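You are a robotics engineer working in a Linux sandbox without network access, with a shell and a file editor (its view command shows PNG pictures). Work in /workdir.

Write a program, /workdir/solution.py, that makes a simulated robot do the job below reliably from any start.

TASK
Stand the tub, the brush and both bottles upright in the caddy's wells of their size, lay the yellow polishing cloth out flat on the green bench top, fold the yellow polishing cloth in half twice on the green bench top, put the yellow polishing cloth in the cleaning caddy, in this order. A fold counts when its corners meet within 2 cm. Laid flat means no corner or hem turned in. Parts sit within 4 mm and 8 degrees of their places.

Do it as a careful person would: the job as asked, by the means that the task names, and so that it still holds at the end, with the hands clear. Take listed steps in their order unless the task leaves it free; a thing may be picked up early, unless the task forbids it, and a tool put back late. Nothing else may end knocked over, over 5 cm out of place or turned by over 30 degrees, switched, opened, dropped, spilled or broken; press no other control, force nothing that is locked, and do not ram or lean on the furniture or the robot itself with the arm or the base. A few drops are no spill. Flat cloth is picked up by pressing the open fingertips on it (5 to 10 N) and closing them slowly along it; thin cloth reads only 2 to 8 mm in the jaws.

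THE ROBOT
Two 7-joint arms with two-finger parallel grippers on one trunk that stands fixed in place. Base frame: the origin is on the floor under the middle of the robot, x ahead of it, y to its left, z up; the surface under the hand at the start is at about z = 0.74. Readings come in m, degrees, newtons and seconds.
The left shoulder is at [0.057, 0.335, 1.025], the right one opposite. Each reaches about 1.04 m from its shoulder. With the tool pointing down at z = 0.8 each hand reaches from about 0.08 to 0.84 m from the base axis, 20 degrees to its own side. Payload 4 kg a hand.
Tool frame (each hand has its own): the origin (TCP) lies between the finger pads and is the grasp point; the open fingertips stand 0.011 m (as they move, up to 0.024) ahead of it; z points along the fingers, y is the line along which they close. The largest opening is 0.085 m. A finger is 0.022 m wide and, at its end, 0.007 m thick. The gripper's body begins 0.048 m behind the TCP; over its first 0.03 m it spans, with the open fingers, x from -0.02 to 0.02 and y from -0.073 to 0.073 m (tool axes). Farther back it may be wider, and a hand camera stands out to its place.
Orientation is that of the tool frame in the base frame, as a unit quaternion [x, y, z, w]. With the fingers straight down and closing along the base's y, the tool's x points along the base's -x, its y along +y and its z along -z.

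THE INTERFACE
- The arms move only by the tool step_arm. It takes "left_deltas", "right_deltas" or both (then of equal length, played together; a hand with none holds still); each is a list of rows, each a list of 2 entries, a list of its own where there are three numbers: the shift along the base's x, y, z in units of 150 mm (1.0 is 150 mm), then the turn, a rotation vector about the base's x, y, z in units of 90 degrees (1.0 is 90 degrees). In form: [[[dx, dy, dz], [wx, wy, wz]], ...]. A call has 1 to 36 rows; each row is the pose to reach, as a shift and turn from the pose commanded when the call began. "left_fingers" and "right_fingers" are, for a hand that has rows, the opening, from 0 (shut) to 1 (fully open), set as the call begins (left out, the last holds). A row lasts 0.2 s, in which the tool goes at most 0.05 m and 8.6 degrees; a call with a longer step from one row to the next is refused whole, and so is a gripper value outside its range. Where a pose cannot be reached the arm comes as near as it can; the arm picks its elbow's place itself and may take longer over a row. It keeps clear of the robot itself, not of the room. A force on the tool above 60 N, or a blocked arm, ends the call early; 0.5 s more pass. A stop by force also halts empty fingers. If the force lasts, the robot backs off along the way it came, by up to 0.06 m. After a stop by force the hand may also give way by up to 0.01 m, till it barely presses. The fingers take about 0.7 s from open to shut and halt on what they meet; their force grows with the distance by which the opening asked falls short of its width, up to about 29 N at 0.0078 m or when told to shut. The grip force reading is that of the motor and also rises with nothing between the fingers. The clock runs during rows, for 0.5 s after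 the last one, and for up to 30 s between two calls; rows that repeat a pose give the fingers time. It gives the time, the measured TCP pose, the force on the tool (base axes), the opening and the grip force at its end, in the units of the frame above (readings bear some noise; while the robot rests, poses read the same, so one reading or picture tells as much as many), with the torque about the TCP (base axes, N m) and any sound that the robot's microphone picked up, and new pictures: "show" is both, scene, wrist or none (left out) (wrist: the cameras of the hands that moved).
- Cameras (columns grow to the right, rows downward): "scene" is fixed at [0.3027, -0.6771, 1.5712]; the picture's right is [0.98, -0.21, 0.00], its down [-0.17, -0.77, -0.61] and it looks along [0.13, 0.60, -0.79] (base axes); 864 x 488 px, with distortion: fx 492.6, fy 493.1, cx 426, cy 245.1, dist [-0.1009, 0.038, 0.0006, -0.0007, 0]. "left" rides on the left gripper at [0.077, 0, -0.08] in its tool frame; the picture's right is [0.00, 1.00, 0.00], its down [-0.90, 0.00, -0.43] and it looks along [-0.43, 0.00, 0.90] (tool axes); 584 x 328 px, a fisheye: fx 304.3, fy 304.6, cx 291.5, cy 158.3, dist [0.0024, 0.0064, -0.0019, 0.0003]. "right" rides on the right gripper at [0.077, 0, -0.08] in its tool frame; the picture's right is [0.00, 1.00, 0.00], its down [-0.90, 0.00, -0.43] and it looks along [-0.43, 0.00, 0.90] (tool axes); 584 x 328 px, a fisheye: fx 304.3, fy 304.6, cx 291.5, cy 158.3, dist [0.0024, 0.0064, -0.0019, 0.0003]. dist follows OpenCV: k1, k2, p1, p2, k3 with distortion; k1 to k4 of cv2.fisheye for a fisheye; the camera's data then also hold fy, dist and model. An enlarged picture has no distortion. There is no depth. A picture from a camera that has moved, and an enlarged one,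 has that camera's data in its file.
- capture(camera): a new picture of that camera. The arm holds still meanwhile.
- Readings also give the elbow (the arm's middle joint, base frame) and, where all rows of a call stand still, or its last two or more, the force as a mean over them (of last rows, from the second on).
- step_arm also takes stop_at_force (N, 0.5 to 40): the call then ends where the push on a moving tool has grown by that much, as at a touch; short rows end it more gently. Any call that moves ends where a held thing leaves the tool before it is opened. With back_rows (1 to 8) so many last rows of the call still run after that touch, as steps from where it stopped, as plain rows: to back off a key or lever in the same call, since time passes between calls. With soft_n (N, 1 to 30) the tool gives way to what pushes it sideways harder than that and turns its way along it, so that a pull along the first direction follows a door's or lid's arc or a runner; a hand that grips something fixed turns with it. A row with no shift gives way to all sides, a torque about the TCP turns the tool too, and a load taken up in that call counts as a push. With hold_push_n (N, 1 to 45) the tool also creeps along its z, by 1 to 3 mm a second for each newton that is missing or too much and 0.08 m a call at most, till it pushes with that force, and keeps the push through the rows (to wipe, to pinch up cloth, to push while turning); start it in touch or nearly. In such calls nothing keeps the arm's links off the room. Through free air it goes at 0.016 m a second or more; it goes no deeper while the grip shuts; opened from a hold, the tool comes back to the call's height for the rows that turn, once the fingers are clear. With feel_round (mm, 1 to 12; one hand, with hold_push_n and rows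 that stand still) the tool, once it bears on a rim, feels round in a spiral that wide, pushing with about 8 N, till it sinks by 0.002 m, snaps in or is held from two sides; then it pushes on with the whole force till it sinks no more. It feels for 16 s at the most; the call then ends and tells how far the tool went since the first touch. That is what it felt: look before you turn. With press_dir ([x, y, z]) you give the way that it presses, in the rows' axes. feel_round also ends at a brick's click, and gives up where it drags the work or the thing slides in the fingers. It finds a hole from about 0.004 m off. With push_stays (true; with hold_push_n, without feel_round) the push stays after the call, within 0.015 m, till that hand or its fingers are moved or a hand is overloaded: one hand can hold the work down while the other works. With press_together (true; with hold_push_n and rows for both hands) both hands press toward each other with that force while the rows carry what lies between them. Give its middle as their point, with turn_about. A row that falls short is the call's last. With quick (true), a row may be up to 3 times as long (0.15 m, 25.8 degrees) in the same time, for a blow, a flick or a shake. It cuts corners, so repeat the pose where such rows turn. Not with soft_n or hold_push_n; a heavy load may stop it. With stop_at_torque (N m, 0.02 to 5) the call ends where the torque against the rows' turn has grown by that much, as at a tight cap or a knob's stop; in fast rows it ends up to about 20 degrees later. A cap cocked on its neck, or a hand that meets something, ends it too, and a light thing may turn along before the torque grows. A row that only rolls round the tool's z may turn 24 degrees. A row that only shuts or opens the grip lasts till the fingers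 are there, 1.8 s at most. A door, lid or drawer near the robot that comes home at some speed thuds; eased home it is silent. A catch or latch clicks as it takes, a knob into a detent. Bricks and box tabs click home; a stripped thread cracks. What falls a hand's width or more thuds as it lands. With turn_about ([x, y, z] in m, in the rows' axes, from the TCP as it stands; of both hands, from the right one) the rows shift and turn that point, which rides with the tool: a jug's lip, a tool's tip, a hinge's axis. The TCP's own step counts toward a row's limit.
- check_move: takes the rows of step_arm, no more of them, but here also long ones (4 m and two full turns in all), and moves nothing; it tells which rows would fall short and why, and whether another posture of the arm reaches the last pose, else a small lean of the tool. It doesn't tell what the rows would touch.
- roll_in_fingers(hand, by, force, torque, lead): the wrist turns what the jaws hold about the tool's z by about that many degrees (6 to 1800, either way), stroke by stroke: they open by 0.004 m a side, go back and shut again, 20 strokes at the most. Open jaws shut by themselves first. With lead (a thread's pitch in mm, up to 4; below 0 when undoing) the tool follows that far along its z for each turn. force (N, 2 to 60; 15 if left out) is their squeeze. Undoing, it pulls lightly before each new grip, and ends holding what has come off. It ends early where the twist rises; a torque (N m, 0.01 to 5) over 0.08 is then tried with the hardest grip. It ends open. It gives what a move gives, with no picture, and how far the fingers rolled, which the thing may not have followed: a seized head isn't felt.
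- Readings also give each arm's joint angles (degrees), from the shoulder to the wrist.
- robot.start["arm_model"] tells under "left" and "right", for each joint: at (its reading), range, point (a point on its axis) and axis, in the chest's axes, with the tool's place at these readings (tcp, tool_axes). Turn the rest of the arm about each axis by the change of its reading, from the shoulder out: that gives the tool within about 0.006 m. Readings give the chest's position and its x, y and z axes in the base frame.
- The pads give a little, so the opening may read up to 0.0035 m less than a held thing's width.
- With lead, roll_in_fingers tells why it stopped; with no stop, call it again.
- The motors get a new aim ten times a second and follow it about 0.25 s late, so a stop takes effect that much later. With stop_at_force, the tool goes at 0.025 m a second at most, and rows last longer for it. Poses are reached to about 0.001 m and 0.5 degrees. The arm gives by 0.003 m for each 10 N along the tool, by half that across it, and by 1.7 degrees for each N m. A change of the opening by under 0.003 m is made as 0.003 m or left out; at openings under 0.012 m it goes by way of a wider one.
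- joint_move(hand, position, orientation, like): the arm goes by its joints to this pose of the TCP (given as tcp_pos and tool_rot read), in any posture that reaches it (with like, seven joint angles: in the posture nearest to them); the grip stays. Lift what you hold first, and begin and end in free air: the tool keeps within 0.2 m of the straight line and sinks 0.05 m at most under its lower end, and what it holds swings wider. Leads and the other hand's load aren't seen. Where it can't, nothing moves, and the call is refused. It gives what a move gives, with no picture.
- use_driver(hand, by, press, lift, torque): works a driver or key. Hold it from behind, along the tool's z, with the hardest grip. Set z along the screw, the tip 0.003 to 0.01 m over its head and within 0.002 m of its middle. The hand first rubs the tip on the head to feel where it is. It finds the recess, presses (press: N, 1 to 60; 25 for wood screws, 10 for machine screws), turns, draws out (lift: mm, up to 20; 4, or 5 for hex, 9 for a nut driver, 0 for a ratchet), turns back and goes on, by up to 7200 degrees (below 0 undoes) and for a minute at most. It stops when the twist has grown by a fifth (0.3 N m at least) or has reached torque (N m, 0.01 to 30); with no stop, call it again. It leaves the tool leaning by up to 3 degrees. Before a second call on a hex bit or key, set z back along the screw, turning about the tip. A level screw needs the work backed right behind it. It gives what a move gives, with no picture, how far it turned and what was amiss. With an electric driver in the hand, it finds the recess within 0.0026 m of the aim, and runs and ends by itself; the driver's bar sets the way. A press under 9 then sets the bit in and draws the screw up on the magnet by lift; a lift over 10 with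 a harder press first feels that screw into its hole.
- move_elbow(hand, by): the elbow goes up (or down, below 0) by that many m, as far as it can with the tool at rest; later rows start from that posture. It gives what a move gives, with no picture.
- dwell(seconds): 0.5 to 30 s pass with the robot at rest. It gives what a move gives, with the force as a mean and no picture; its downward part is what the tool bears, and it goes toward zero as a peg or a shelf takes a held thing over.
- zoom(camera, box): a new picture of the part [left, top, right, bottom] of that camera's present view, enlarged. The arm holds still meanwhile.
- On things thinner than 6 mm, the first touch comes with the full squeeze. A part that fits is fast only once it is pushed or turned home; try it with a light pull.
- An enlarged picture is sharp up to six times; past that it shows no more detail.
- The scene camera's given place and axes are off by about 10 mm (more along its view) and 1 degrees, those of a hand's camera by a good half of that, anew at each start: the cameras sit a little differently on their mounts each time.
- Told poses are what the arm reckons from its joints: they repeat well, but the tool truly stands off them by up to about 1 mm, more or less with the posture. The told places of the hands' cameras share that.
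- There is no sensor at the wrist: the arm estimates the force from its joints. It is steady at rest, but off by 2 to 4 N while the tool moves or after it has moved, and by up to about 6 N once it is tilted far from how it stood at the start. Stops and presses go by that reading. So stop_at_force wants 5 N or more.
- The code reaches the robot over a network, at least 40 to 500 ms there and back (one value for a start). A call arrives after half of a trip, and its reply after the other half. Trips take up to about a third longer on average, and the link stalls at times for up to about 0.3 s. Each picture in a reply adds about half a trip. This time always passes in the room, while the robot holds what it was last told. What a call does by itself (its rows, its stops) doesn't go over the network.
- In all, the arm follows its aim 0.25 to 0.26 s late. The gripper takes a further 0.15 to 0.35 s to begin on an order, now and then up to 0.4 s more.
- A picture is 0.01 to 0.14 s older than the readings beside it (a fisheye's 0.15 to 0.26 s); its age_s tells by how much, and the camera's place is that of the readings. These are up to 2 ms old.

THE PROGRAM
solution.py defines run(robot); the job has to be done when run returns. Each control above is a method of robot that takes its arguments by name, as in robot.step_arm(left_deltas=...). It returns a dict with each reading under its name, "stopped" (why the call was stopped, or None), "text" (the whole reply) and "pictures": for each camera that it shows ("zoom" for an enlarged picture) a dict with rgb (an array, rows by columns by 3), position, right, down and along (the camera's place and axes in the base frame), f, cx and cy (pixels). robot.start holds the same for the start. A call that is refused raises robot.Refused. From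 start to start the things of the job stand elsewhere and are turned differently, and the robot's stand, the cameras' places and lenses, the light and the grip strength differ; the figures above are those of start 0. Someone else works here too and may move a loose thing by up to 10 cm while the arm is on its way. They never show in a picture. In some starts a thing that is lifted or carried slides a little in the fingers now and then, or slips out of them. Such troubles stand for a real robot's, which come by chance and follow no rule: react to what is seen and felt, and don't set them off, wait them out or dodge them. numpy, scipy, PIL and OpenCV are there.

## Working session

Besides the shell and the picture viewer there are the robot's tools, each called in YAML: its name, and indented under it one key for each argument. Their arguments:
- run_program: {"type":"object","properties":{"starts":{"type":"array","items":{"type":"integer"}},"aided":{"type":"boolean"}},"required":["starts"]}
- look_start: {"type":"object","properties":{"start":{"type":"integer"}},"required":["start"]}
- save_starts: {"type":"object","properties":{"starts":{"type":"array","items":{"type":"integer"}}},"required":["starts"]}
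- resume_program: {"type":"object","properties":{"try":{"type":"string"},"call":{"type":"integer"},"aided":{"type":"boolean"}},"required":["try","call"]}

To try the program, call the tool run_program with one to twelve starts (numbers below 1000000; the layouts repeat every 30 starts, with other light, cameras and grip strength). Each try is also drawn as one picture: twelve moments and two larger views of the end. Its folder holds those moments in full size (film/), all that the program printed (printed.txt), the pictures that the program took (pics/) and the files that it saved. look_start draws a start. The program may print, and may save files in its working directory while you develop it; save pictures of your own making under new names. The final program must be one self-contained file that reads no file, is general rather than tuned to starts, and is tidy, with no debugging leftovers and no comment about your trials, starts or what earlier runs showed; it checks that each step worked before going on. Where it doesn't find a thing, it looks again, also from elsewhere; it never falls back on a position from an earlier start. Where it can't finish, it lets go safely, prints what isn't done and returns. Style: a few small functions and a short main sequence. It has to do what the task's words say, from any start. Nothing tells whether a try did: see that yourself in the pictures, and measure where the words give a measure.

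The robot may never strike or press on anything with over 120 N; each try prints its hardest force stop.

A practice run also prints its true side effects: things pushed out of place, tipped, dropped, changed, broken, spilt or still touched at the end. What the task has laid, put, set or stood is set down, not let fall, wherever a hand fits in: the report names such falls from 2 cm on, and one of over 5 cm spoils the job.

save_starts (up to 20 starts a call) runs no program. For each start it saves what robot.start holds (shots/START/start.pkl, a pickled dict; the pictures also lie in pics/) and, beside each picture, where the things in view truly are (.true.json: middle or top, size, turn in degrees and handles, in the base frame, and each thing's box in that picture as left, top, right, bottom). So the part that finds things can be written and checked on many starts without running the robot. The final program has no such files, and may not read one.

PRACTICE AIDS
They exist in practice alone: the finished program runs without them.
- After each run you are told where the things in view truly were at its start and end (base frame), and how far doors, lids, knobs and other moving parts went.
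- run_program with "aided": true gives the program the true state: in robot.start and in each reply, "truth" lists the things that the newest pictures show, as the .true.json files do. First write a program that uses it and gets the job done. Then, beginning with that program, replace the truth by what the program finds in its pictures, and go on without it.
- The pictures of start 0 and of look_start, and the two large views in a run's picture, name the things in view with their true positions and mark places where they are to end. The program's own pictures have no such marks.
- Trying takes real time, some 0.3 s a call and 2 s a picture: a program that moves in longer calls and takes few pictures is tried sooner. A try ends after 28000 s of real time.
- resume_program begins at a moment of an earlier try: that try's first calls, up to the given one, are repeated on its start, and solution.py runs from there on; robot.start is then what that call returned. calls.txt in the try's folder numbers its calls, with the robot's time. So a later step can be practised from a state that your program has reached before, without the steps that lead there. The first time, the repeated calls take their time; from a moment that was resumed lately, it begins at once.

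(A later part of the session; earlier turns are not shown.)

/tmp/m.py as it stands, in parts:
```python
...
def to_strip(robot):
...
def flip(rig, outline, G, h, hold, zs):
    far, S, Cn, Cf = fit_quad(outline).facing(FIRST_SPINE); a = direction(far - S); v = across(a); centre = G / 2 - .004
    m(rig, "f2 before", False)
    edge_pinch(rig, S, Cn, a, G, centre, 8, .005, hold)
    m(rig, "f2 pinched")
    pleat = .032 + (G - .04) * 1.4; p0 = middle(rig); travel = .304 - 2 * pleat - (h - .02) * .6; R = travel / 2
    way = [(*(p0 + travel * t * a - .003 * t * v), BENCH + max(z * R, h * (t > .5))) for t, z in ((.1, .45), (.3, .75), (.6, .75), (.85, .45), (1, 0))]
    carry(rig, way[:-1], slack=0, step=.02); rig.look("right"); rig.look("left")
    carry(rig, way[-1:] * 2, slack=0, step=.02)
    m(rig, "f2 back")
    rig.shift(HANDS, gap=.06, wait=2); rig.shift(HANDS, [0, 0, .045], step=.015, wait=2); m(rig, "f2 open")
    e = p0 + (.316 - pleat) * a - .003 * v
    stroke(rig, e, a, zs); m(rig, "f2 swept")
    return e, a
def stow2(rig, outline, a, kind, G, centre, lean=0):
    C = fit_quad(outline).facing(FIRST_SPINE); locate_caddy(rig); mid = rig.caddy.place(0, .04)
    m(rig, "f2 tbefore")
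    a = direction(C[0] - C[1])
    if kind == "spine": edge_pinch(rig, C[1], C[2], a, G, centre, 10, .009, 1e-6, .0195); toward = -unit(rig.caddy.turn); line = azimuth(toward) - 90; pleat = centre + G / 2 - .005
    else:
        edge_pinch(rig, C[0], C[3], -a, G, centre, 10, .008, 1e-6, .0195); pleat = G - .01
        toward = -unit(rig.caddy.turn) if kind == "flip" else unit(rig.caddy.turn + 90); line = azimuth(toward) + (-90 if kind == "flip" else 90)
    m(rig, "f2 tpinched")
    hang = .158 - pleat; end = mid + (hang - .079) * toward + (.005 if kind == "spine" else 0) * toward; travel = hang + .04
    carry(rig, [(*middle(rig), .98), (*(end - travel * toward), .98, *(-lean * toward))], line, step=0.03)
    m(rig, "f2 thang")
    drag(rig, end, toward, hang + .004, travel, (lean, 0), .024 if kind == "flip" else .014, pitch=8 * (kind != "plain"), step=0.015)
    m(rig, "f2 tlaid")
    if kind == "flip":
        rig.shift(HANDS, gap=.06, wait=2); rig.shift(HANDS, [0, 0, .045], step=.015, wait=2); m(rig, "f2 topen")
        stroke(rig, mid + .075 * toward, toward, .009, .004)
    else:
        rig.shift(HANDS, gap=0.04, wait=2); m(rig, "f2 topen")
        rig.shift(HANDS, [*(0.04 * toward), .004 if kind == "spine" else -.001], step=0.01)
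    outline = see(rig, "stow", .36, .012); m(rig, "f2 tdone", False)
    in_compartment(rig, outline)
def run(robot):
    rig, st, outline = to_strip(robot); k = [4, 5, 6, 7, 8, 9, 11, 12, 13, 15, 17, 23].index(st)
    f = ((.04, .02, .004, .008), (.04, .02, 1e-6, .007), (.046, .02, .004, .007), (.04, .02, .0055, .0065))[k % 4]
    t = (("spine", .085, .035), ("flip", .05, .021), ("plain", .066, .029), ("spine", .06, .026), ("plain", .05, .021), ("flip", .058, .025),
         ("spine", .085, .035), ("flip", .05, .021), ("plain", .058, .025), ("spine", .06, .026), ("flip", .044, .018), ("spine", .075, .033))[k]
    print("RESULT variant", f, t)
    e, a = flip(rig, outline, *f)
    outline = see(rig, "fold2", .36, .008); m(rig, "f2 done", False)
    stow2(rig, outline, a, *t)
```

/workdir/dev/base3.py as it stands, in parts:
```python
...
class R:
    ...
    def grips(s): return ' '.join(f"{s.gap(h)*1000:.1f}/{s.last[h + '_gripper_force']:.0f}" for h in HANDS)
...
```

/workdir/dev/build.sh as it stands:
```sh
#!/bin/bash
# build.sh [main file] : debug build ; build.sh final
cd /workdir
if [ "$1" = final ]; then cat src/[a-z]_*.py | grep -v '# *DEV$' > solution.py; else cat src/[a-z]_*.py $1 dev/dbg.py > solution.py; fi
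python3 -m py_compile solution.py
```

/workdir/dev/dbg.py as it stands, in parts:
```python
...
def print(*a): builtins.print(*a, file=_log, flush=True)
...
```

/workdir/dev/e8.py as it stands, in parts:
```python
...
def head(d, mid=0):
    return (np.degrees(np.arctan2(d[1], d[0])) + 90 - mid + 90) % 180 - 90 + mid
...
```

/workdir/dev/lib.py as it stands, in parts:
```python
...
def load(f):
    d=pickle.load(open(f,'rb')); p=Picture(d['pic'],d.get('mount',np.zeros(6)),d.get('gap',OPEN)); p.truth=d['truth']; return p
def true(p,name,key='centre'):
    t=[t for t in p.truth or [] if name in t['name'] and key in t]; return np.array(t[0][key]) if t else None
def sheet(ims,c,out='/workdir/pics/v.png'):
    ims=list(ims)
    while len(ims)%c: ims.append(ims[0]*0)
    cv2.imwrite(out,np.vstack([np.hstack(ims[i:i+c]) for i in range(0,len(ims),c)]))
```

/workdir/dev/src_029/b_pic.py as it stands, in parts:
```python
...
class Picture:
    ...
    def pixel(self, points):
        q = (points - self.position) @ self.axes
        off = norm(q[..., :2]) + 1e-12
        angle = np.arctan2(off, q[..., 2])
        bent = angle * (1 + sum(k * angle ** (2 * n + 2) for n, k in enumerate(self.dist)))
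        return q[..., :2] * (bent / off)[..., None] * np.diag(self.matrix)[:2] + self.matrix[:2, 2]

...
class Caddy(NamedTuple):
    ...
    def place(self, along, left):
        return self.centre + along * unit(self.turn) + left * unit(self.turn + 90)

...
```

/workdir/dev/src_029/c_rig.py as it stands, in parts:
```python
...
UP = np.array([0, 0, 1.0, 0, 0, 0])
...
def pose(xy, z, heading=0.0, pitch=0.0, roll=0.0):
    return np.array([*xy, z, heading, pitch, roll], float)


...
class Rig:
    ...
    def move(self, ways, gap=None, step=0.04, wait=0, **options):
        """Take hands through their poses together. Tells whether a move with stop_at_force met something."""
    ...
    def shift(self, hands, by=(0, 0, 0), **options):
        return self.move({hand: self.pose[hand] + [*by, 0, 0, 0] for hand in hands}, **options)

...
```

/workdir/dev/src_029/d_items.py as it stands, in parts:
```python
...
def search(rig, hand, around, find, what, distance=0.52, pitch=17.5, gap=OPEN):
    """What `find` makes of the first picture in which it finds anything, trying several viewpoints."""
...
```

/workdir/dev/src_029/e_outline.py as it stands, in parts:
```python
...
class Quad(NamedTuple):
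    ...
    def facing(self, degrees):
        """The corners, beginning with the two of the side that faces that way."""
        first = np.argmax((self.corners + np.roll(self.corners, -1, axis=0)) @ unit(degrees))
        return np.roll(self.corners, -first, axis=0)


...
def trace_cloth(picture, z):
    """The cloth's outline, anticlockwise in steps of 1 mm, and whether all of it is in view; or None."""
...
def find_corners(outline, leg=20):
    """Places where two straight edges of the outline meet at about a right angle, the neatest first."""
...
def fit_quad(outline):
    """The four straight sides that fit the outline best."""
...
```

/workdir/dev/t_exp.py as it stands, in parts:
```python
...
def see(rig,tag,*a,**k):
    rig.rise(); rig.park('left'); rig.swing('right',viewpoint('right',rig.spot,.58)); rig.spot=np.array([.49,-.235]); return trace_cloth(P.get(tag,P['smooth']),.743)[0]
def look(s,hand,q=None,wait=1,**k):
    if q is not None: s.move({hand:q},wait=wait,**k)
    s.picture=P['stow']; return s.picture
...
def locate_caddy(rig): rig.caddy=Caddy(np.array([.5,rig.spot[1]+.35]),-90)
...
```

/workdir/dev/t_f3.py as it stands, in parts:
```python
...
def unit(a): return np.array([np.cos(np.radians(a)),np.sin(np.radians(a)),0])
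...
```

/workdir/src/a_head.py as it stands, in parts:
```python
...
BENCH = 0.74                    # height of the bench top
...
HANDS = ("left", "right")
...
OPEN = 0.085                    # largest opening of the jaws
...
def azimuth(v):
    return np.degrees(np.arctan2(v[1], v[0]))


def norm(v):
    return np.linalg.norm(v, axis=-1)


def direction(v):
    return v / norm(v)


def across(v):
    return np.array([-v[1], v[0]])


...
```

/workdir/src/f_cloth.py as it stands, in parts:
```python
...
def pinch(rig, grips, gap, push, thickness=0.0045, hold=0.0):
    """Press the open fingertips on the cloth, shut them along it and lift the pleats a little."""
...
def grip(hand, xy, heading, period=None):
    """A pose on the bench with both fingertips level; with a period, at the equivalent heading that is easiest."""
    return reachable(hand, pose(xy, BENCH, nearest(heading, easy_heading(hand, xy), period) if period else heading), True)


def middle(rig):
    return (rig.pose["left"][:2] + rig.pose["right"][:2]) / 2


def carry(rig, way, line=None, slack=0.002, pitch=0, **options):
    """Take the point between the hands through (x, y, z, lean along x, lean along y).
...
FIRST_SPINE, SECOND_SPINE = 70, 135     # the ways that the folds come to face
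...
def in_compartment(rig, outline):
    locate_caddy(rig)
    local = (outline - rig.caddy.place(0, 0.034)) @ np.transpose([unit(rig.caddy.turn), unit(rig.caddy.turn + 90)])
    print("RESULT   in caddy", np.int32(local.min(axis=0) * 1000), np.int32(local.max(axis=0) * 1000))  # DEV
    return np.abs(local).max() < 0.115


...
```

```bash
cd /workdir; python3 dev/t_fl.py 036 2>&1 | head -170; cat dev/crop.py; cat dev/lib.py
```

```text
== 4 ["(0.04, 0.02, 0.004, 0.008) ('spine', 0.085, 0.035)"] []
   before  a [   2   -2 -318 -315] v [-3  3  1 -1] z [1 1 1 2] max 319
   pinched a [ -16  -19 -303 -303] v [-11  -5   3   0] z [ 1  1 11 17] max 286 hand -300 g5.9/11 7.7/25
   back    a [-16 -19 -62 -63] v [-11  -6  -1  -4] z [ 1  1 19 25] max 53 hand -60 g5.9/9 7.7/25
   open    a [-16 -19 -39 -19] v [-12  -6   4   0] z [ 2  1 23 19] max 34
   swept   a [-15 -17 -16 -12] v [-14  -8   1  -3] z [ 2  1 16 15] max 20
   done    a [-15 -17 -16 -12] v [-14  -8   1  -3] z [ 2  1 16 15] max 20
   tbefore a [-15 -17 -16 -12] v [-14  -8   1  -3] z [ 2  1 16 15] max 20
   tpinched a [-40 -42 -52 -40] v [-8 -4  3  4] z [ 2  1 18 20] max 23 hand -126 g8.0/30 12.3/31
   thang   a [99 98 75 94] v [-77 -72 -72 -64] z [141 142 165 146] max 32 hand 0 g8.0/28 11.9/31
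   tlaid   a [96 91 79 91] v [-76 -75 -74 -70] z [ 9  5 21 26] max 21
   topen   a [103  98  87 101] v [-72 -71 -71 -66] z [ 7  5 18 20] max 19
   tdone   a [83 79 67 82] v [-83 -82 -80 -76] z [ 7  5 18 19] max 19
== 5 ["(0.04, 0.02, 1e-06, 0.007) ('flip', 0.05, 0.021)"] []
   before  a [   2   -2 -319 -316] v [-3  3  3 -3] z [1 1 1 1] max 320
   pinched a [ -17  -18 -299 -300] v [-12  -5   2  -4] z [ 1  1 10 16] max 283 hand -299 g5.3/25 6.8/35
   back    a [-18 -17 -59 -61] v [-13  -4   4  -2] z [ 1  1 21 27] max 50 hand -59 g5.5/26 6.8/35
   open    a [-18 -18 -34 -19] v [-13  -5   4  -2] z [ 1  1 23 20] max 32
   swept   a [2 2 5 8] v [-11  -2   7   1] z [ 1  1 14 14] max 22
   done    a [2 2 5 8] v [-11  -2   7   1] z [ 1  1 14 14] max 22
   tbefore a [2 2 5 8] v [-11  -2   7   1] z [ 1  1 14 14] max 22
   tpinched a [-13  14 -15 -12] v [-10  -2   5   0] z [ 6  2 28 27] max 39 hand -22 g5.9/30 7.9/13
   thang   a [  7 240 -16 -13] v [-80 -93 -69 -74] z [234   1 257 254] max 257 hand 0 g5.9/29 7.7/13
   tlaid   a [  2 176   1   3] v [-83 -94 -64 -70] z [26  1 44 44] max 183
   topen   a [-12 176 -28 -23] v [-86 -94 -67 -68] z [16  1 29 33] max 208
   tdone   a [-48 186 -65 -65] v [-81 -72 -73 -70] z [18  1  5  8] max 251
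== 6 ["(0.046, 0.02, 0.004, 0.007) ('plain', 0.066, 0.029)"] []
   before  a [   2   -2 -319 -313] v [-3  3  1 -1] z [8 5 1 1] max 320
   pinched a [ -22  -22 -314 -292] v [-14  -6  -3   3] z [ 7  4  7 12] max 292 hand -292 g8.3/14 4.8/2
   back    a [-16 -16 -91 -69] v [-12  -4  -1   5] z [ 8  5 16 20] max 75 hand -68 g8.0/13 4.8/2
   open    a [-16 -16 -84  -2] v [-12  -5  10   7] z [ 2  1 30 14] max 83
   swept   a [52 50 47 60] v [ 3 10 20 25] z [ 2  1 27 16] max 30
   done    a [52 50 47 60] v [ 3 10 20 25] z [ 2  1 27 16] max 30
   tbefore a [52 50 47 60] v [ 3 10 20 25] z [ 2  1 27 16] max 30
   tpinched a [35 60 31 37] v [11 22 22 15] z [ 9  6 39  6] max 43 hand 9 g6.4/14 12.2/17
== 7 ["(0.04, 0.02, 0.0055, 0.0065) ('spine', 0.06, 0.026)"] []
   before  a [   2   -2 -320 -316] v [-3  3  1 -1] z [1 1 1 1] max 322
   pinched a [ -13  -18 -301 -303] v [-6  0  2 -1] z [ 1  1 10 17] max 290 hand -299 g7.7/18 9.1/17
   back    a [-13 -18 -60 -63] v [-6  0 -1 -3] z [ 1  1 21 28] max 56 hand -60 g7.7/18 9.1/17
   open    a [-12 -18 -34 -23] v [-7  0  0 -4] z [ 2  1 23 20] max 31
   swept   a [ 3 -2 -2  1] v [-8 -2 -2 -5] z [ 2  1 14 13] max 14
   done    a [ 3 -2 -2  1] v [-8 -2 -2 -5] z [ 2  1 14 13] max 14
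   tbefore a [ 3 -2 -2  1] v [-8 -2 -2 -5] z [ 2  1 14 13] max 14
   tpinched a [-23 -27 -33 -26] v [-9 -4 -5 -4] z [ 2  1 13 15] max 15 hand -124 g4.8/17 7.2/16
   thang   a [111 110  90 105] v [-69 -61 -71 -71] z [127 128 148 133] max 44 hand 0 g3.1/33 6.7/16
   tlaid   a [106  98  94 106] v [-84 -86 -73 -70] z [ 5  5 18 22] max 24
   topen   a [110 102  99 111] v [-84 -85 -72 -69] z [ 5  5 18 21] max 24
   tdone   a [109 101  92 109] v [-81 -82 -71 -66] z [ 5  5 17 21] max 24
== 8 ["(0.04, 0.02, 0.004, 0.008) ('plain', 0.05, 0.021)"] []
   before  a [   2   -2 -319 -314] v [-3  3  2 -2] z [1 1 1 1] max 321
   pinched a [ -13  -17 -300 -302] v [2 7 7 1] z [ 1  1 11 17] max 289 hand -299 g5.2/5 8.8/25
   back    a [-13 -16 -60 -62] v [2 6 7 1] z [ 1  1 19 24] max 54 hand -60 g5.2/5 8.8/25
   open    a [-12 -16 -31 -23] v [1 6 8 1] z [ 2  1 20 18] max 26
   swept   a [-12 -16 -17 -16] v [ 0  5  7 -1] z [ 2  1 14 15] max 15
   done    a [-12 -16 -17 -16] v [ 0  5  7 -1] z [ 2  1 14 15] max 15
   tbefore a [-12 -16 -17 -16] v [ 0  5  7 -1] z [ 2  1 14 15] max 15
   tpinched a [ 10   5 -37 -37] v [ 1  8 11  5] z [ 1  1 31 29] max 57 hand -35 g3.6/39 6.4/10
== 9 ["(0.04, 0.02, 1e-06, 0.007) ('flip', 0.058, 0.025)"] []
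   before  a [   3   -3 -319 -314] v [-3  3  2 -2] z [1 1 1 1] max 321
   pinched a [ -13  -19 -299 -299] v [-3  2  5 -2] z [ 1  1  9 14] max 286 hand -299 g4.1/35 4.1/35
   back    a [-11 -17 -60 -60] v [-2  2  6  0] z [ 1  1 19 24] max 53 hand -59 g4.1/34 4.1/34
   open    a [-10 -17 -23 -21] v [-3  2  9  0] z [ 2  1 18 19] max 23
   swept   a [12  7  8  7] v [-4  2  8  0] z [ 3  1 17 17] max 18
   done    a [12  7  8  7] v [-4  2  8  0] z [ 3  1 17 17] max 18
   tbefore a [12  7  8  7] v [-4  2  8  0] z [ 3  1 17 17] max 18
   tpinched a [ -3  20 -13 -10] v [-1  3  9  4] z [ 2  1 39 34] max 50 hand -15 g5.6/4 12.9/30
   thang   a [239 239 -28 -23] v [-105  -92  -71  -75] z [  1   1 268 263] max 271 hand 0 g5.2/4 12.9/31
   tlaid   a [190 179   0   6] v [-103  -92  -63  -68] z [ 1  1 54 51] max 201
   topen   a [190 179 -14  -7] v [-103  -92  -68  -72] z [ 1  1 29 30] max 208
   tdone   a [207 189 -70 -70] v [-79 -81 -67 -59] z [ 1  1  5 12] max 277
== 11 ["(0.046, 0.02, 0.004, 0.007) ('spine', 0.085, 0.035)"] []
   before  a [   1   -1 -318 -317] v [-2  2  1 -1] z [1 1 1 1] max 319
   pinched a [ -16  -17 -303 -303] v [-1  3  4 -3] z [ 1  1  8 13] max 286 hand -302 g6.0/10 5.6/7
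   back    a [-16 -18 -79 -79] v [-1  4  4 -1] z [ 1  1 18 23] max 66 hand -79 g6.0/10 5.6/7
   open    a [-16 -17 -57 -46] v [-2  3  4 -1] z [ 1  1 22 21] max 47
   swept   a [-11 -13 -35 -33] v [ 1  5  5 -1] z [ 2  1 14 15] max 27
   done    a [-11 -13 -35 -33] v [ 1  5  5 -1] z [ 2  1 14 15] max 27
   tbefore a [-11 -13 -35 -33] v [ 1  5  5 -1] z [ 2  1 14 15] max 27
   tpinched a [-49 -51 -74 -71] v [-3  0 -3 -5] z [ 2  1 14 14] max 27 hand -142 g12.0/20 13.2/22
   thang   a [95 96 57 71] v [-69 -63 -63 -59] z [144 143 182 168] max 49 hand 0 g12.0/20 13.2/22
   tlaid   a [94 86 64 72] v [-76 -76 -80 -79] z [ 9  5 19 19] max 31
   topen   a [95 87 66 74] v [-75 -75 -78 -77] z [10  5 17 19] max 29
   tdone   a [95 87 66 74] v [-75 -75 -79 -77] z [10  5 17 19] max 30
== 12 ["(0.04, 0.02, 0.0055, 0.0065) ('flip', 0.05, 0.021)"] []
   before  a [   2   -2 -318 -314] v [-2  2  0  0] z [1 1 1 1] max 319
   pinched a [ -13  -17 -300 -300] v [0 4 2 2] z [ 1  1  9 16] max 286 hand -298 g7.3/6 8.0/13
   back    a [-12 -15 -60 -60] v [1 5 4 4] z [ 2  1 21 27] max 54 hand -59 g7.3/6 6.5/3
   open    a [-12 -15 -39 -24] v [1 5 4 2] z [ 2  1 21 20] max 33
   swept   a [ 6  2 -3  1] v [1 5 3 1] z [ 3  1 17 15] max 16
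   done    a [ 6  2 -3  1] v [1 5 3 1] z [ 3  1 17 15] max 16
   tbefore a [ 6  2 -3  1] v [1 5 3 1] z [ 3  1 17 15] max 16
   tpinched a [ 18  13 -20 -19] v [10  8  3 11] z [ 2  1 38 25] max 52 hand -20 g4.7/29 2.7/29
   thang   a [ 87 139 -25 -14] v [ 82  73 -79 -68] z [153 101 265 254] max 230 hand 0 g4.7/29 2.7/28
   tlaid   a [ 95 128   0   1] v [ 83  70 -70 -63] z [14  5 53 39] max 195
   topen   a [114 144 -60 -31] v [ 80  71 -63 -70] z [6 5 5 8] max 243
   tdone   a [ 52  93 -65 -58] v [ 89  80 -81 -82] z [16  9  5  7] max 225
== 13 ["(0.04, 0.02, 0.004, 0.008) ('plain', 0.058, 0.025)"] []
   before  a [   3   -3 -316 -314] v [-3  3  2 -2] z [1 1 2 1] max 318
   pinched a [ -17  -20 -300 -299] v [-10  -6   3  -3] z [ 1  1  7 12] max 283 hand -300 g8.8/14 5.3/5
   back    a [-17 -20 -61 -60] v [-11  -6   2  -3] z [ 1  1 17 22] max 49 hand -60 g8.8/15 5.3/5
   open    a [-17 -20 -29 -31] v [-11  -6   5   3] z [ 2  1 25 24] max 30
   swept   a [-17 -20 -19 -15] v [-11  -6   3  -2] z [ 2  1 15 14] max 19
   done    a [-17 -20 -19 -15] v [-11  -6   3  -2] z [ 2  1 15 14] max 19
   tbefore a [-17 -20 -19 -15] v [-11  -6   3  -2] z [ 2  1 15 14] max 19
   tpinched a [-40 -11 -43 -40] v [-10  -9   5   8] z [12  1 30 32] max 45 hand -43 g5.6/16 4.9/22
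== 15 ["(0.04, 0.02, 1e-06, 0.007) ('spine', 0.06, 0.026)"] []
   before  a [   2   -2 -317 -315] v [-2  2  1 -1] z [1 1 1 1] max 319
   pinched a [ -17  -19 -299 -300] v [-8 -3  2 -4] z [ 1  1  9 14] max 282 hand -299 g4.8/23 4.8/23
   back    a [-18 -20 -59 -59] v [-7 -1  1 -4] z [ 1  1 18 23] max 47 hand -59 g4.4/23 4.8/23
   open    a [-19 -21 -29 -17] v [-7 -1  4  0] z [ 2  1 22 20] max 25
   swept   a [ -9 -10  -3  -1] v [-8 -2  3  0] z [ 2  1 15 15] max 17
   done    a [ -9 -10  -3  -1] v [-8 -2  3  0] z [ 2  1 15 15] max 17
   tbefore a [ -9 -10  -3  -1] v [-8 -2  3  0] z [ 2  1 15 15] max 17
   tpinched a [-26 -28 -45 -24] v [-7 -1 -7 -1] z [ 2  1 16 16] max 23 hand -127 g7.0/14 5.9/16
   thang   a [115 125  92 107] v [-70 -56 -82 -66] z [125 115 148 133] max 49 hand 0 g7.0/14 5.9/15
   tlaid   a [105 116  90 107] v [-82 -67 -86 -79] z [ 5  5 18 19] max 34
   topen   a [110 120 103 112] v [-81 -66 -83 -78] z [ 6  5 18 19] max 27
   tdone   a [108 118 100 110] v [-82 -67 -83 -78] z [ 5  5 19 19] max 27
== 17 ["(0.046, 0.02, 0.004, 0.007) ('flip', 0.044, 0.018)"] []
   before  a [   2   -2 -318 -314] v [-2  2  2 -2] z [4 3 1 1] max 320
   pinched a [ -15  -18 -297 -296] v [ 0  4  8 -2] z [ 4  3 10 14] max 282 hand -296 g4.8/6 5.3/8
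   back    a [-15 -18 -73 -74] v [-1  3  8 -3] z [ 4  3 19 24] max 62 hand -73 g4.8/6 5.3/8
   open    a [-14 -18 -44 -39] v [-2  3  8 -3] z [ 2  1 20 21] max 36
   swept   a [  8   5 -10 -10] v [ 1  5  8 -3] z [ 3  2 15 15] max 23
   done    a [  8   5 -10 -10] v [ 1  5  8 -3] z [ 3  2 15 15] max 23
   tbefore a [  8   5 -10 -10] v [ 1  5  8 -3] z [ 3  2 15 15] max 23
   tpinched a [-10  14 -13 -11] v [ 5  9  6 -1] z [10  4 26 26] max 34 hand -15 g3.9/8 3.1/40
   thang   a [  7 152  -9  -8] v [-69  84 -74 -81] z [232  87 248 247] max 234 hand 0 g3.9/8 3.1/40
   tlaid   a [  3 141  -1   1] v [-72  98 -70 -77] z [21 19 39 41] max 225
   topen   a [-31 141 -38 -28] v [-78  98 -73 -82] z [18 19  5  5] max 247
   tdone   a [-90  57 -41 -32] v [-26 102 -76 -83] z [21 39  5  6] max 207
== 23 ["(0.04, 0.02, 0.0055, 0.0065) ('spine', 0.075, 0.033)"] []
   before  a [   1   -1 -320 -315] v [-2  2  1 -1] z [1 1 2 2] max 321
   pinched a [ -15  -17 -307 -306] v [-3 -1  0  0] z [ 2  1  8 24] max 291 hand -301 g5.9/17 10.9/31
   back    a [ -15  -17 -143  -66] v [-3 -1 45 -4] z [ 2  1 10 34] max 137 hand -61 g5.9/17 10.9/32
   open    a [ -15  -17 -135  -23] v [-3 -1 40 -3] z [ 2  1  7 14] max 127
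   swept   a [-11 -13 -21 -18] v [-7 -3 -3 -5] z [ 3  1 15 11] max 16
   done    a [-11 -13 -21 -18] v [-7 -3 -3 -5] z [ 3  1 15 11] max 16
   tbefore a [-11 -13 -21 -18] v [-7 -3 -3 -5] z [ 3  1 15 11] max 16
   tpinched a [-35 -37 -59 -42] v [-7 -5 -5 -2] z [ 2  1 16 12] max 27 hand -127 g6.3/26 8.8/41
   thang   a [116 117  77  98] v [-63 -67 -80 -64] z [124 123 163 142] max 48 hand 0 g6.3/26 8.8/41
   tlaid   a [111 111  80  95] v [-78 -66 -86 -77] z [ 5  5 17 16] max 38
   topen   a [113 113  83  98] v [-78 -67 -87 -78] z [ 5  5 17 15] max 38
   tdone   a [113 113  72  97] v [-78 -67 -92 -78] z [ 5  5 16 16] max 49
import sys,cv2,numpy as np,pickle,os
# usage: crop.py out cols size files...  (crops round the yellow blob)
out,cols,w=sys.argv[1],int(sys.argv[2]),int(sys.argv[3]); ims=[]
for f in sys.argv[4:]:
    if not os.path.exists(f): continue
    if f.endswith('png'): im=cv2.imread(f)
    else: d=pickle.load(open(f,'rb')); im=d.get('pic',d)['rgb'][:,:,::-1].copy()
    hsv=cv2.cvtColor(im,cv2.COLOR_BGR2HSV); m=((hsv[...,0]>14)&(hsv[...,0]<33)&(hsv[...,1]>150)&(hsv[...,2]>70)).astype(np.uint8)
    n,l,st,_=cv2.connectedComponentsWithStats(m)
    if n>1:
        x,y,a,b,_=st[1+np.argmax(st[1:,4])]; s=int(max(a,b)*1.2)+8
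        im=cv2.getRectSubPix(im,(s,s),(x+a/2,y+b/2))
    im=cv2.resize(im,(w,w),interpolation=cv2.INTER_AREA if im.shape[0]>w else cv2.INTER_CUBIC)
    cv2.putText(im,f.split('start')[-1][:-4],(4,14),0,.5,(0,0,255),1); ims.append(im)
while len(ims)%cols: ims.append(ims[0]*0)
cv2.imwrite(out,np.vstack([np.hstack(ims[i:i+cols]) for i in range(0,len(ims),cols)]))
import pickle,glob,sys,os,builtins
exec(''.join(open(f).read() for f in sorted(glob.glob('/workdir/src/[a-z]_*.py'))))
np.set_printoptions(precision=4,suppress=True,linewidth=200)
def load(f):
    d=pickle.load(open(f,'rb')); p=Picture(d['pic'],d.get('mount',np.zeros(6)),d.get('gap',OPEN)); p.truth=d['truth']; return p
def true(p,name,key='centre'):
    t=[t for t in p.truth or [] if name in t['name'] and key in t]; return np.array(t[0][key]) if t else None
def sheet(ims,c,out='/workdir/pics/v.png'):
    ims=list(ims)
    while len(ims)%c: ims.append(ims[0]*0)
    cv2.imwrite(out,np.vstack([np.hstack(ims[i:i+c]) for i in range(0,len(ims),c)]))
```

```bash
cd /workdir; cat > dev/t_aim.py <<'EOF'
exec(open('/workdir/dev/lib.py').read())
import re
ims=[]
for d in sorted(glob.glob(f'/workdir/runs/{sys.argv[1]}_start*'),key=lambda d:int(d.split('start')[1])):
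    T=open(d+'/log.txt').read()
    n=int(re.search(r'PHASE f2 pinched (\d+)',T)[1]); C0=np.array(eval(re.search(r'PHASE f2 before \d+ (\[\[.*?\]\])',T)[1]))
    a=direction((C0[0]+C0[3]-C0[1]-C0[2])[:2]); v=across(a)
    nb=int(re.search(r'PHASE f2 before (\d+)',T)[1]); pb=load(glob.glob(d+'/%03d_*.pkl'%nb)[0]); Q=fit_quad(trace_cloth(pb,BENCH+.006)[0]).facing(70)
    f=glob.glob(d+'/%03d_*.pkl'%(n+1))[0]; p=load(f)
    C=true(p,'cloth','own_corners'); far=(C[0]+C[3])[:2]/2
    o,_=trace_cloth(p,BENCH+.003); cs=find_corners(o); c=min(cs,key=lambda c:norm(c.place-far))
    M=np.array([a,v])
    print(d[-8:], 'aim-true',np.round(1000*M@(c.place-far),1),'flaw %.1f'%(1000*c.flaw),'quad far-true',np.round(1000*M@(Q[3]-(C0[0]+C0[3])[:2]/2),1),'quad near-true',np.round(1000*M@(Q[2]-(C0[1]+C0[2])[:2]/2),1), 'c0-c3',np.round(1000*M@(C[0]-C[3])[:2],1))
    im=p.raw['rgb'][:,:,::-1].copy(); cv2.circle(im,tuple(np.int32(p.pixel(np.r_[c.place,BENCH+.003]))),3,(0,0,255),1); ims.append(cv2.resize(im,None,fx=.7,fy=.7))
sheet(ims,4)
EOF
python3 dev/t_aim.py 036
```

```text
6_start4 aim-true [ 1.3 -3.8] flaw 0.9 quad far-true [ 2.3 -8.3] quad near-true [-1.1 -5.9] c0-c3 [ 3.  -5.3]
6_start5 aim-true [ 0.4 -3.7] flaw 1.1 quad far-true [ 2.4 -5. ] quad near-true [ 1.8 -8.1] c0-c3 [-0.4 -7.6]
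6_start6 aim-true [3.2 0.9] flaw 0.5 quad far-true [ 6.5 -2.5] quad near-true [ 3.6 -6.8] c0-c3 [-0.4 -7.6]
6_start7 aim-true [ 2.2 -2.7] flaw 0.7 quad far-true [ 2.2 -4.8] quad near-true [ 1.5 -4.4] c0-c3 [ 5.2 -5.6]
6_start8 aim-true [ 0.5 -3.4] flaw 0.8 quad far-true [ 0.8 -3. ] quad near-true [-0.1 -3.6] c0-c3 [ 4.  -4.9]
6_start9 aim-true [ 3.4 -0.8] flaw 0.8 quad far-true [ 4.2 -3.9] quad near-true [ 0.3 -6.1] c0-c3 [ 6.2 -5.2]
_start11 aim-true [ 2.  -4.1] flaw 0.8 quad far-true [-2.9 -3.2] quad near-true [-3.6 -7.2] c0-c3 [ 1.4 -3.8]
_start12 aim-true [ 1.  -0.9] flaw 0.9 quad far-true [ 2.2 -2.7] quad near-true [ 0.4 -5.9] c0-c3 [ 3.6 -4. ]
_start13 aim-true [-0.6 -3.2] flaw 0.8 quad far-true [ 0.7 -1.3] quad near-true [-1.3 -2.9] c0-c3 [ 2.7 -4.3]
_start15 aim-true [ 1.4 -3. ] flaw 0.8 quad far-true [ 3.6 -5.3] quad near-true [ 2.5 -4.5] c0-c3 [ 1.7 -4.7]
_start17 aim-true [ 2.2 -0. ] flaw 0.9 quad far-true [ 2.4 -1.7] quad near-true [-1.1 -4. ] c0-c3 [ 3.6 -4. ]
_start23 aim-true [ 0.2 -1.4] flaw 0.8 quad far-true [ 0.8 -2.6] quad near-true [-0.7 -0.2] c0-c3 [ 2.  -2.5]
```

View /workdir/pics/v.png

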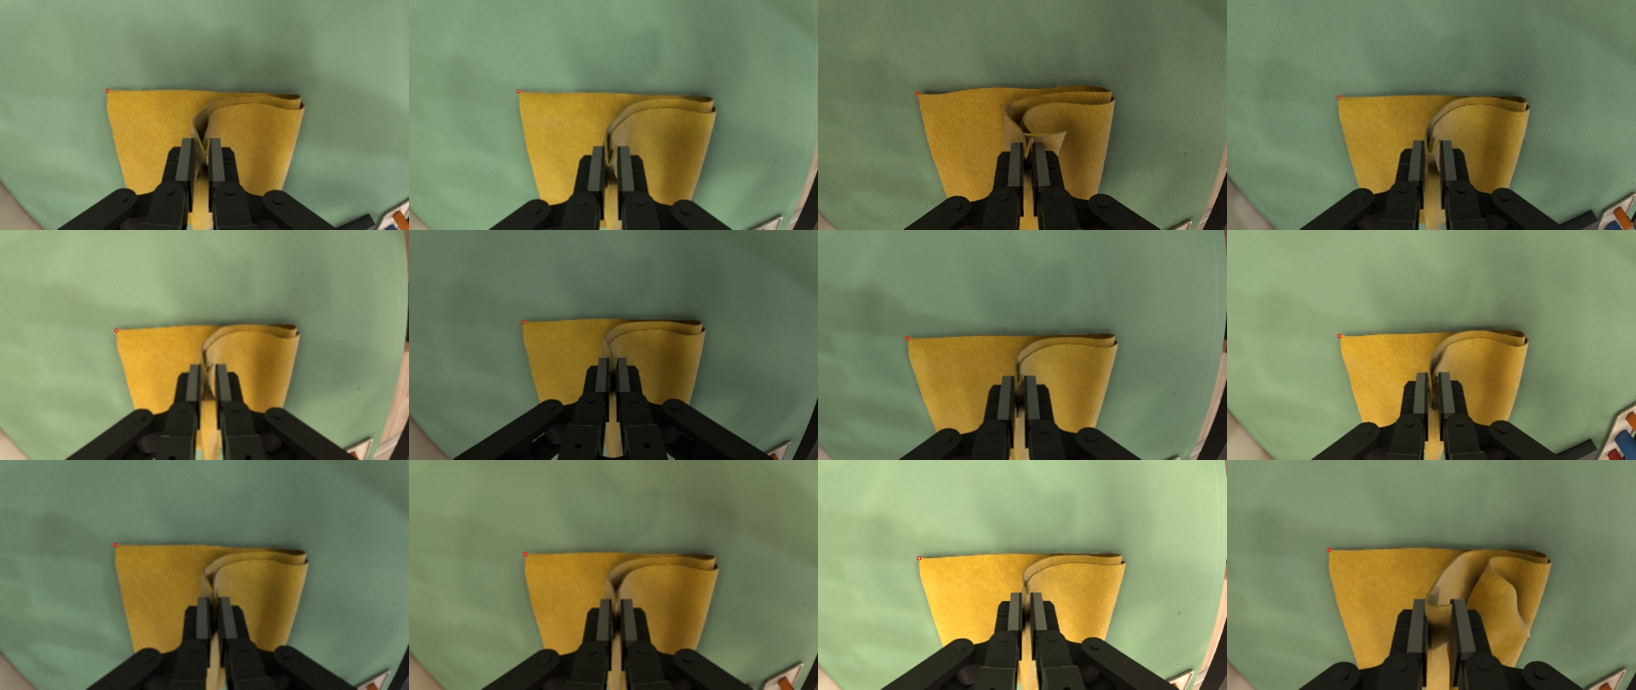

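```bash
cd /workdir; cat > dev/t_aim2.py <<'EOF'
exec(open('/workdir/dev/lib.py').read())
import re
for d in sorted(glob.glob(f'/workdir/runs/{sys.argv[1]}_start*'),key=lambda d:int(d.split('start')[1])):
    T=open(d+'/log.txt').read(); P={}
    for m in re.finditer(r'PHASE f2 (\w+) (\d+) (\[\[.*?\]\]) (\[.*?\]) (\[.*?\]) (.*)',T): P[m[1]]=(int(m[2]),np.array(eval(m[3]))[:,:2],np.array(eval(m[6]))[:,:2])
    C0=P['before'][1]; a=direction(C0[0]+C0[3]-C0[1]-C0[2]); M=1000*np.array([a,across(a)])
    top=lambda k:(P[k][1][1]+P[k][1][2])/2; bot=lambda k:(P[k][1][0]+P[k][1][3])/2
    drag=bot('swept')-bot('back')
    print(d[-8:],re.findall(r'variant (.*?\))',T),'top - right hand',np.round(M@(top('swept')-drag-P['back'][2][1]),1),'pinched',np.round(M@(top('pinched')-P['pinched'][2][1]),1))
EOF
python3 dev/t_aim2.py 036
```

```text
6_start4 ['(0.04, 0.02, 0.004, 0.008)'] top - right hand [44.3 -6.5] pinched [ -3.1 -10.3]
6_start5 ['(0.04, 0.02, 1e-06, 0.007)'] top - right hand [44.4 -8. ] pinched [-1.8 -9.8]
6_start6 ['(0.046, 0.02, 0.004, 0.007)'] top - right hand [53.3 -4. ] pinched [-12.4 -10.5]
6_start7 ['(0.04, 0.02, 0.0055, 0.0065)'] top - right hand [ 42.8 -13.1] pinched [ -2.8 -12.9]
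6_start8 ['(0.04, 0.02, 0.004, 0.008)'] top - right hand [41.9 -9.4] pinched [-2.4 -9.6]
6_start9 ['(0.04, 0.02, 1e-06, 0.007)'] top - right hand [42.4 -8.2] pinched [ -1.3 -10.5]
_start11 ['(0.046, 0.02, 0.004, 0.007)'] top - right hand [ 38.6 -10.4] pinched [-1.6 -9.6]
_start12 ['(0.04, 0.02, 0.0055, 0.0065)'] top - right hand [39.9 -9.6] pinched [-2.4 -9.5]
_start13 ['(0.04, 0.02, 0.004, 0.008)'] top - right hand [ 42.3 -13.7] pinched [ -1.1 -14.6]
_start15 ['(0.04, 0.02, 1e-06, 0.007)'] top - right hand [46.6 -9.3] pinched [ -1.5 -13.4]
_start17 ['(0.046, 0.02, 0.004, 0.007)'] top - right hand [ 39.3 -12.6] pinched [ -1. -11.]
_start23 ['(0.04, 0.02, 0.0055, 0.0065)'] top - right hand [ 37.2 -13.4] pinched [ -5.7 -16.3]
```

```bash
cd /workdir; cat > dev/e24.py <<'EOF'
def edge_grips(left, right, a, centre, inset):
    v = direction(left - right); v = across(a) * np.sign(across(a) @ v); hem = (left + right) / 2; w = v @ (left - right) / 2 - inset; at = hem + (centre + .0015) * a
    return {"left": grip("left", at + w * v, azimuth(v)), "right": grip("right", at - w * v, azimuth(v) - 180)}
def stroke(rig, e, a, z, press=0):
    v = direction(rig.pose["left"][:2] - rig.pose["right"][:2]); ends = {"left": e + .06 * v, "right": e - .06 * v}; head = {h: rig.pose[h][3] for h in HANDS}
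    def at(hand, d, z):
        q = grip(hand, ends[hand] + d * a, head[hand]); return q + (z + .011 * abs(np.sin(np.radians(q[4])))) * UP
    rig.move({hand: [at(hand, -.065, .045)] for hand in HANDS}, gap=0, wait=2)
    rig.move({hand: [at(hand, d, h) for d, h in ((-.06, z + .002), (-.04, z), (.0, z))] for hand in HANDS}, step=.008)
    if press:
        m(rig, "f2 prepress")
        rig.shift(HANDS, hold_push_n=10, press_dir=[0, 0, -1], wait=35)
        m(rig, "f2 press")
    rig.move({hand: [at(hand, d, h) for d, h in ((.004, z), (.012, z + .003), (.012, .05))] for hand in HANDS}, step=.008)
def flip(rig, outline, bias, press):
    far, S, Cn, Cf = fit_quad(outline).facing(FIRST_SPINE); a = direction(far - S); v = across(a)
    m(rig, "f2 before", False)
    pinch(rig, edge_grips(S, Cn, a, .016, .017), .04, 8, .005, 1e-6)
    m(rig, "f2 pinched")
    p0 = middle(rig); travel = .24; R = travel / 2
    carry(rig, [(*(p0 + travel * t * a), BENCH + z * R) for t, z in ((.1, .45), (.3, .75), (.6, .75), (.85, .45))], slack=0, step=.02, wait=1)
    corner = min(find_corners(trace_cloth(rig.look("right"), BENCH + .003)[0]), key=lambda c: norm(c.place - Cf + .015 * a)).place
    print("RESULT   aim", np.round(1000 * np.array([a, v]) @ (corner - Cf), 1))
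    end = corner + (bias - .0445) * a + .012 * v + middle(rig) - rig.pose["right"][:2]
    carry(rig, [(*end, BENCH + .02)] * 2, slack=0, step=.02)
    m(rig, "f2 back")
    rig.shift(HANDS, gap=.06, wait=2); rig.shift(HANDS, [0, 0, .045], step=.015, wait=2); m(rig, "f2 open")
    stroke(rig, end + .044 * a, a, .0085, press); m(rig, "f2 swept")
def stow3(rig, outline, kind, G, centre, push):
    C = fit_quad(outline).facing(FIRST_SPINE); locate_caddy(rig); mid = rig.caddy.place(0, .04)
    m(rig, "f2 tbefore")
    a = direction(C[0] - C[1]); grips = edge_grips(C[1], C[2], a, centre, .0195)
    if kind == "sym": pinch(rig, grips, G, push, .009, 1e-6)
    else:
        down = {hand: q + (.009 - 0.013 * (G / OPEN) ** 2.6 + 0.011 * abs(np.sin(np.radians(q[4])))) * UP for hand, q in grips.items()}
        rig.move({hand: [q + 0.16 * UP, q + 0.02 * UP, q] for hand, q in down.items()}, gap=G, step=0.045)
        rig.shift(HANDS, hold_push_n=push, press_dir=[0, 0, -1], wait=3); m(rig, "f2 tpress")
        gaps = np.linspace(G, .018, int(round((G - .018) / .011)) + 1)
        for g0, g1 in zip(gaps, gaps[1:]):
            rig.shift(HANDS, [*((g0 - g1) / 2 * a), 0], hold_push_n=push, press_dir=[0, 0, -1], gap=g1, wait=1)
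            if abs(g1 - .04) < .006: m(rig, "f2 tmid")
        rig.shift(HANDS, hold_push_n=push, press_dir=[0, 0, -1], gap=1e-6)
        rig.shift(HANDS, [0, 0, .012])
    toward = -unit(rig.caddy.turn); line = azimuth(toward) - 90; pleat = centre + G / 2 - .005
    m(rig, "f2 tpinched")
    hang = .158 - pleat; end = mid + (hang - .079) * toward + .005 * toward; travel = hang + .04
    carry(rig, [(*middle(rig), .98), (*(end - travel * toward), .98)], line, step=0.03)
    m(rig, "f2 thang")
    drag(rig, end, toward, hang + .004, travel, (0, 0), .014, pitch=8, step=0.015)
    m(rig, "f2 tlaid")
    rig.shift(HANDS, gap=0.04, wait=2); m(rig, "f2 topen")
    rig.shift(HANDS, [0, 0, .016], step=0.01)
    rig.shift(HANDS, [*(0.05 * toward), 0], step=0.01)
    outline = see(rig, "stow", .36, .012); m(rig, "f2 tdone", False)
    in_compartment(rig, outline)
def run(robot):
    rig, st, outline = to_strip(robot); k = [4, 5, 6, 7, 8, 9, 11, 12, 13, 15, 17, 23].index(st)
    f = (.002, k % 4 == 0)
    t = (("asym", .085, .035, 8), ("asym", .062, .025, 8), ("sym", .085, .035, 22), ("asym", .042, .015, 8), ("asym", .085, .035, 16), ("sym", .085, .035, 10))[k % 6]
    print("RESULT variant", f, t)
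    flip(rig, outline, *f)
    outline = see(rig, "fold2", .36, .008); m(rig, "f2 done", False)
    stow3(rig, outline, *t)
EOF
cat dev/common.py dev/e24.py > /tmp/e.py; ST='(4,5,6)' python3 dev/t_exp.py /tmp/e.py 2>&1 | tail -20; cat dev/known.py dev/common.py dev/e24.py > /tmp/m.py; dev/build.sh /tmp/m.py; cat dev/t_exp.py
```

```text
RESULT   pinched [0.003, 0.003]
RESULT   hanging [0.003, 0.003]
RESULT variant (0.002, False) ('sym', 0.085, 0.035, 22)
PHASE f2 before 0 [[0.0, 0.0, 0.0], [0.0, 0.0, 0.0], [0.0, 0.0, 0.0], [0.0, 0.0, 0.0]] [0.0851, 0.0851] [0.0, 0.1] [[0.45, 0.5, 1.02], [0.4474, -0.235, 1.1977]]
RESULT   pinched [0.003, 0.003]
PHASE f2 pinched 0 [[0.0, 0.0, 0.0], [0.0, 0.0, 0.0], [0.0, 0.0, 0.0], [0.0, 0.0, 0.0]] [0.003, 0.003] [0.0, 0.1] [[0.3696, -0.0937, 0.7552], [0.3282, -0.2089, 0.7552]]
RESULT   aim [-209.   349.7]
PHASE f2 back 0 [[0.0, 0.0, 0.0], [0.0, 0.0, 0.0], [0.0, 0.0, 0.0], [0.0, 0.0, 0.0]] [0.003, 0.003] [0.0, 0.1] [[0.5353, 0.2114, 0.76], [0.4939, 0.0962, 0.76]]
PHASE f2 open 0 [[0.0, 0.0, 0.0], [0.0, 0.0, 0.0], [0.0, 0.0, 0.0], [0.0, 0.0, 0.0]] [0.003, 0.003] [0.0, 0.1] [[0.5353, 0.2114, 0.805], [0.4939, 0.0962, 0.805]]
PHASE f2 swept 0 [[0.0, 0.0, 0.0], [0.0, 0.0, 0.0], [0.0, 0.0, 0.0], [0.0, 0.0, 0.0]] [0.003, 0.003] [0.0, 0.1] [[0.5876, 0.1914, 0.79], [0.547, 0.0784, 0.79]]
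PHASE f2 done 0 [[0.0, 0.0, 0.0], [0.0, 0.0, 0.0], [0.0, 0.0, 0.0], [0.0, 0.0, 0.0]] [0.0851, 0.0851] [0.0, 0.1] [[0.45, 0.5, 1.02], [0.4474, -0.235, 1.1977]]
PHASE f2 tbefore 0 [[0.0, 0.0, 0.0], [0.0, 0.0, 0.0], [0.0, 0.0, 0.0], [0.0, 0.0, 0.0]] [0.0851, 0.0851] [0.0, 0.1] [[0.45, 0.5, 1.02], [0.4474, -0.235, 1.1977]]
RESULT   pinched [0.003, 0.003]
PHASE f2 tpinched 0 [[0.0, 0.0, 0.0], [0.0, 0.0, 0.0], [0.0, 0.0, 0.0], [0.0, 0.0, 0.0]] [0.003, 0.003] [0.0, 0.1] [[0.5341, -0.1963, 0.748], [0.4482, -0.2807, 0.748]]
PHASE f2 thang 0 [[0.0, 0.0, 0.0], [0.0, 0.0, 0.0], [0.0, 0.0, 0.0], [0.0, 0.0, 0.0]] [0.003, 0.003] [0.0, 0.1] [[0.5992, 0.001, 0.98], [0.4808, 0.001, 0.98]]
PHASE f2 tlaid 0 [[0.0, 0.0, 0.0], [0.0, 0.0, 0.0], [0.0, 0.0, 0.0], [0.0, 0.0, 0.0]] [0.003, 0.003] [0.0, 0.1] [[0.5992, 0.1265, 0.754], [0.4808, 0.1265, 0.754]]
PHASE f2 topen 0 [[0.0, 0.0, 0.0], [0.0, 0.0, 0.0], [0.0, 0.0, 0.0], [0.0, 0.0, 0.0]] [0.003, 0.003] [0.0, 0.1] [[0.5992, 0.1265, 0.754], [0.4808, 0.1265, 0.754]]
PHASE f2 tdone 0 [[0.0, 0.0, 0.0], [0.0, 0.0, 0.0], [0.0, 0.0, 0.0], [0.0, 0.0, 0.0]] [0.0851, 0.0851] [0.0, 0.1] [[0.45, 0.5, 1.02], [0.4474, -0.235, 1.1977]]
RESULT   in caddy [-132 -146] [50 31]
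time 121.4 {'pinch': np.float64(0.035), 'carry': np.float64(0.045), 'rise': np.float64(0.046), 'flip': np.float64(0.049), 'stroke': np.float64(0.046), 'stow3': np.float64(0.047)}
# crash test of an experiment file with canned outlines
import sys; exp=sys.argv[1]; sys.argv=['x']; __name__='m'
exec(open('/workdir/dev/t_cloth.py').read()); exec(open('/workdir/dev/mock.py').read().split("    def capture")[0])
class M2(Mock):
    n=0; truth=[{'own_corners':np.zeros((4,3))}]
    def cloth(s): return ''
    def dwell(s,**k): return dict(s.r)
    def capture(s,**k): return {}
    def step_arm(s,**k):
        r=Mock.step_arm(s,**k); r['left_finger_gap']=r['right_finger_gap']=.003; return r
exec(open('/workdir/dev/known.py').read()); exec(open(exp).read())
P={n:load(f'/workdir/runs/028_start105/{k:03d}_search.pkl') for n,k in dict(heap=30,pass1=31,spread=32,smooth=33,fold1=35,fold2=38,stow=42).items()}
def see(rig,tag,*a,**k):
    rig.rise(); rig.park('left'); rig.swing('right',viewpoint('right',rig.spot,.58)); rig.spot=np.array([.49,-.235]); return trace_cloth(P.get(tag,P['smooth']),.743)[0]
def look(s,hand,q=None,wait=1,**k):
    if q is not None: s.move({hand:q},wait=wait,**k)
    s.picture=P['stow']; return s.picture
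Rig.look=look
def locate_caddy(rig): rig.caddy=Caddy(np.array([.5,rig.spot[1]+.35]),-90)
_note=Rig.note; worst={}
def body(q):
    g=np.array([(x,y,z) for x in(-.02,.02) for y in(-.06,-.03,0,.03,.06) for z in(-.05,-.075)]+[(.037*np.cos(a),.037*np.sin(a),z) for a in np.arange(0,6.2,.8) for z in (-.1,-.14)]+[(.095,y,-.085) for y in(-.02,.02)])
    return tcp(q)+rotation(q).apply(g)
def note(s,r):
    _note(s,r); d=norm(body(s.pose['left'])[:,None]-body(s.pose['right'])).min(); f=sys._getframe(2).f_code.co_name
    if f=='shift': f=sys._getframe(3).f_code.co_name
    worst[f]=min(worst.get(f,9),round(d,3))
Rig.note=note
for st in eval(os.environ.get("ST","(3,5,6,7)")):
    worst.clear(); robot=M2(f'x_start{st}'); run(robot); print('time',robot.t,{k:v for k,v in worst.items() if v<.06})
```

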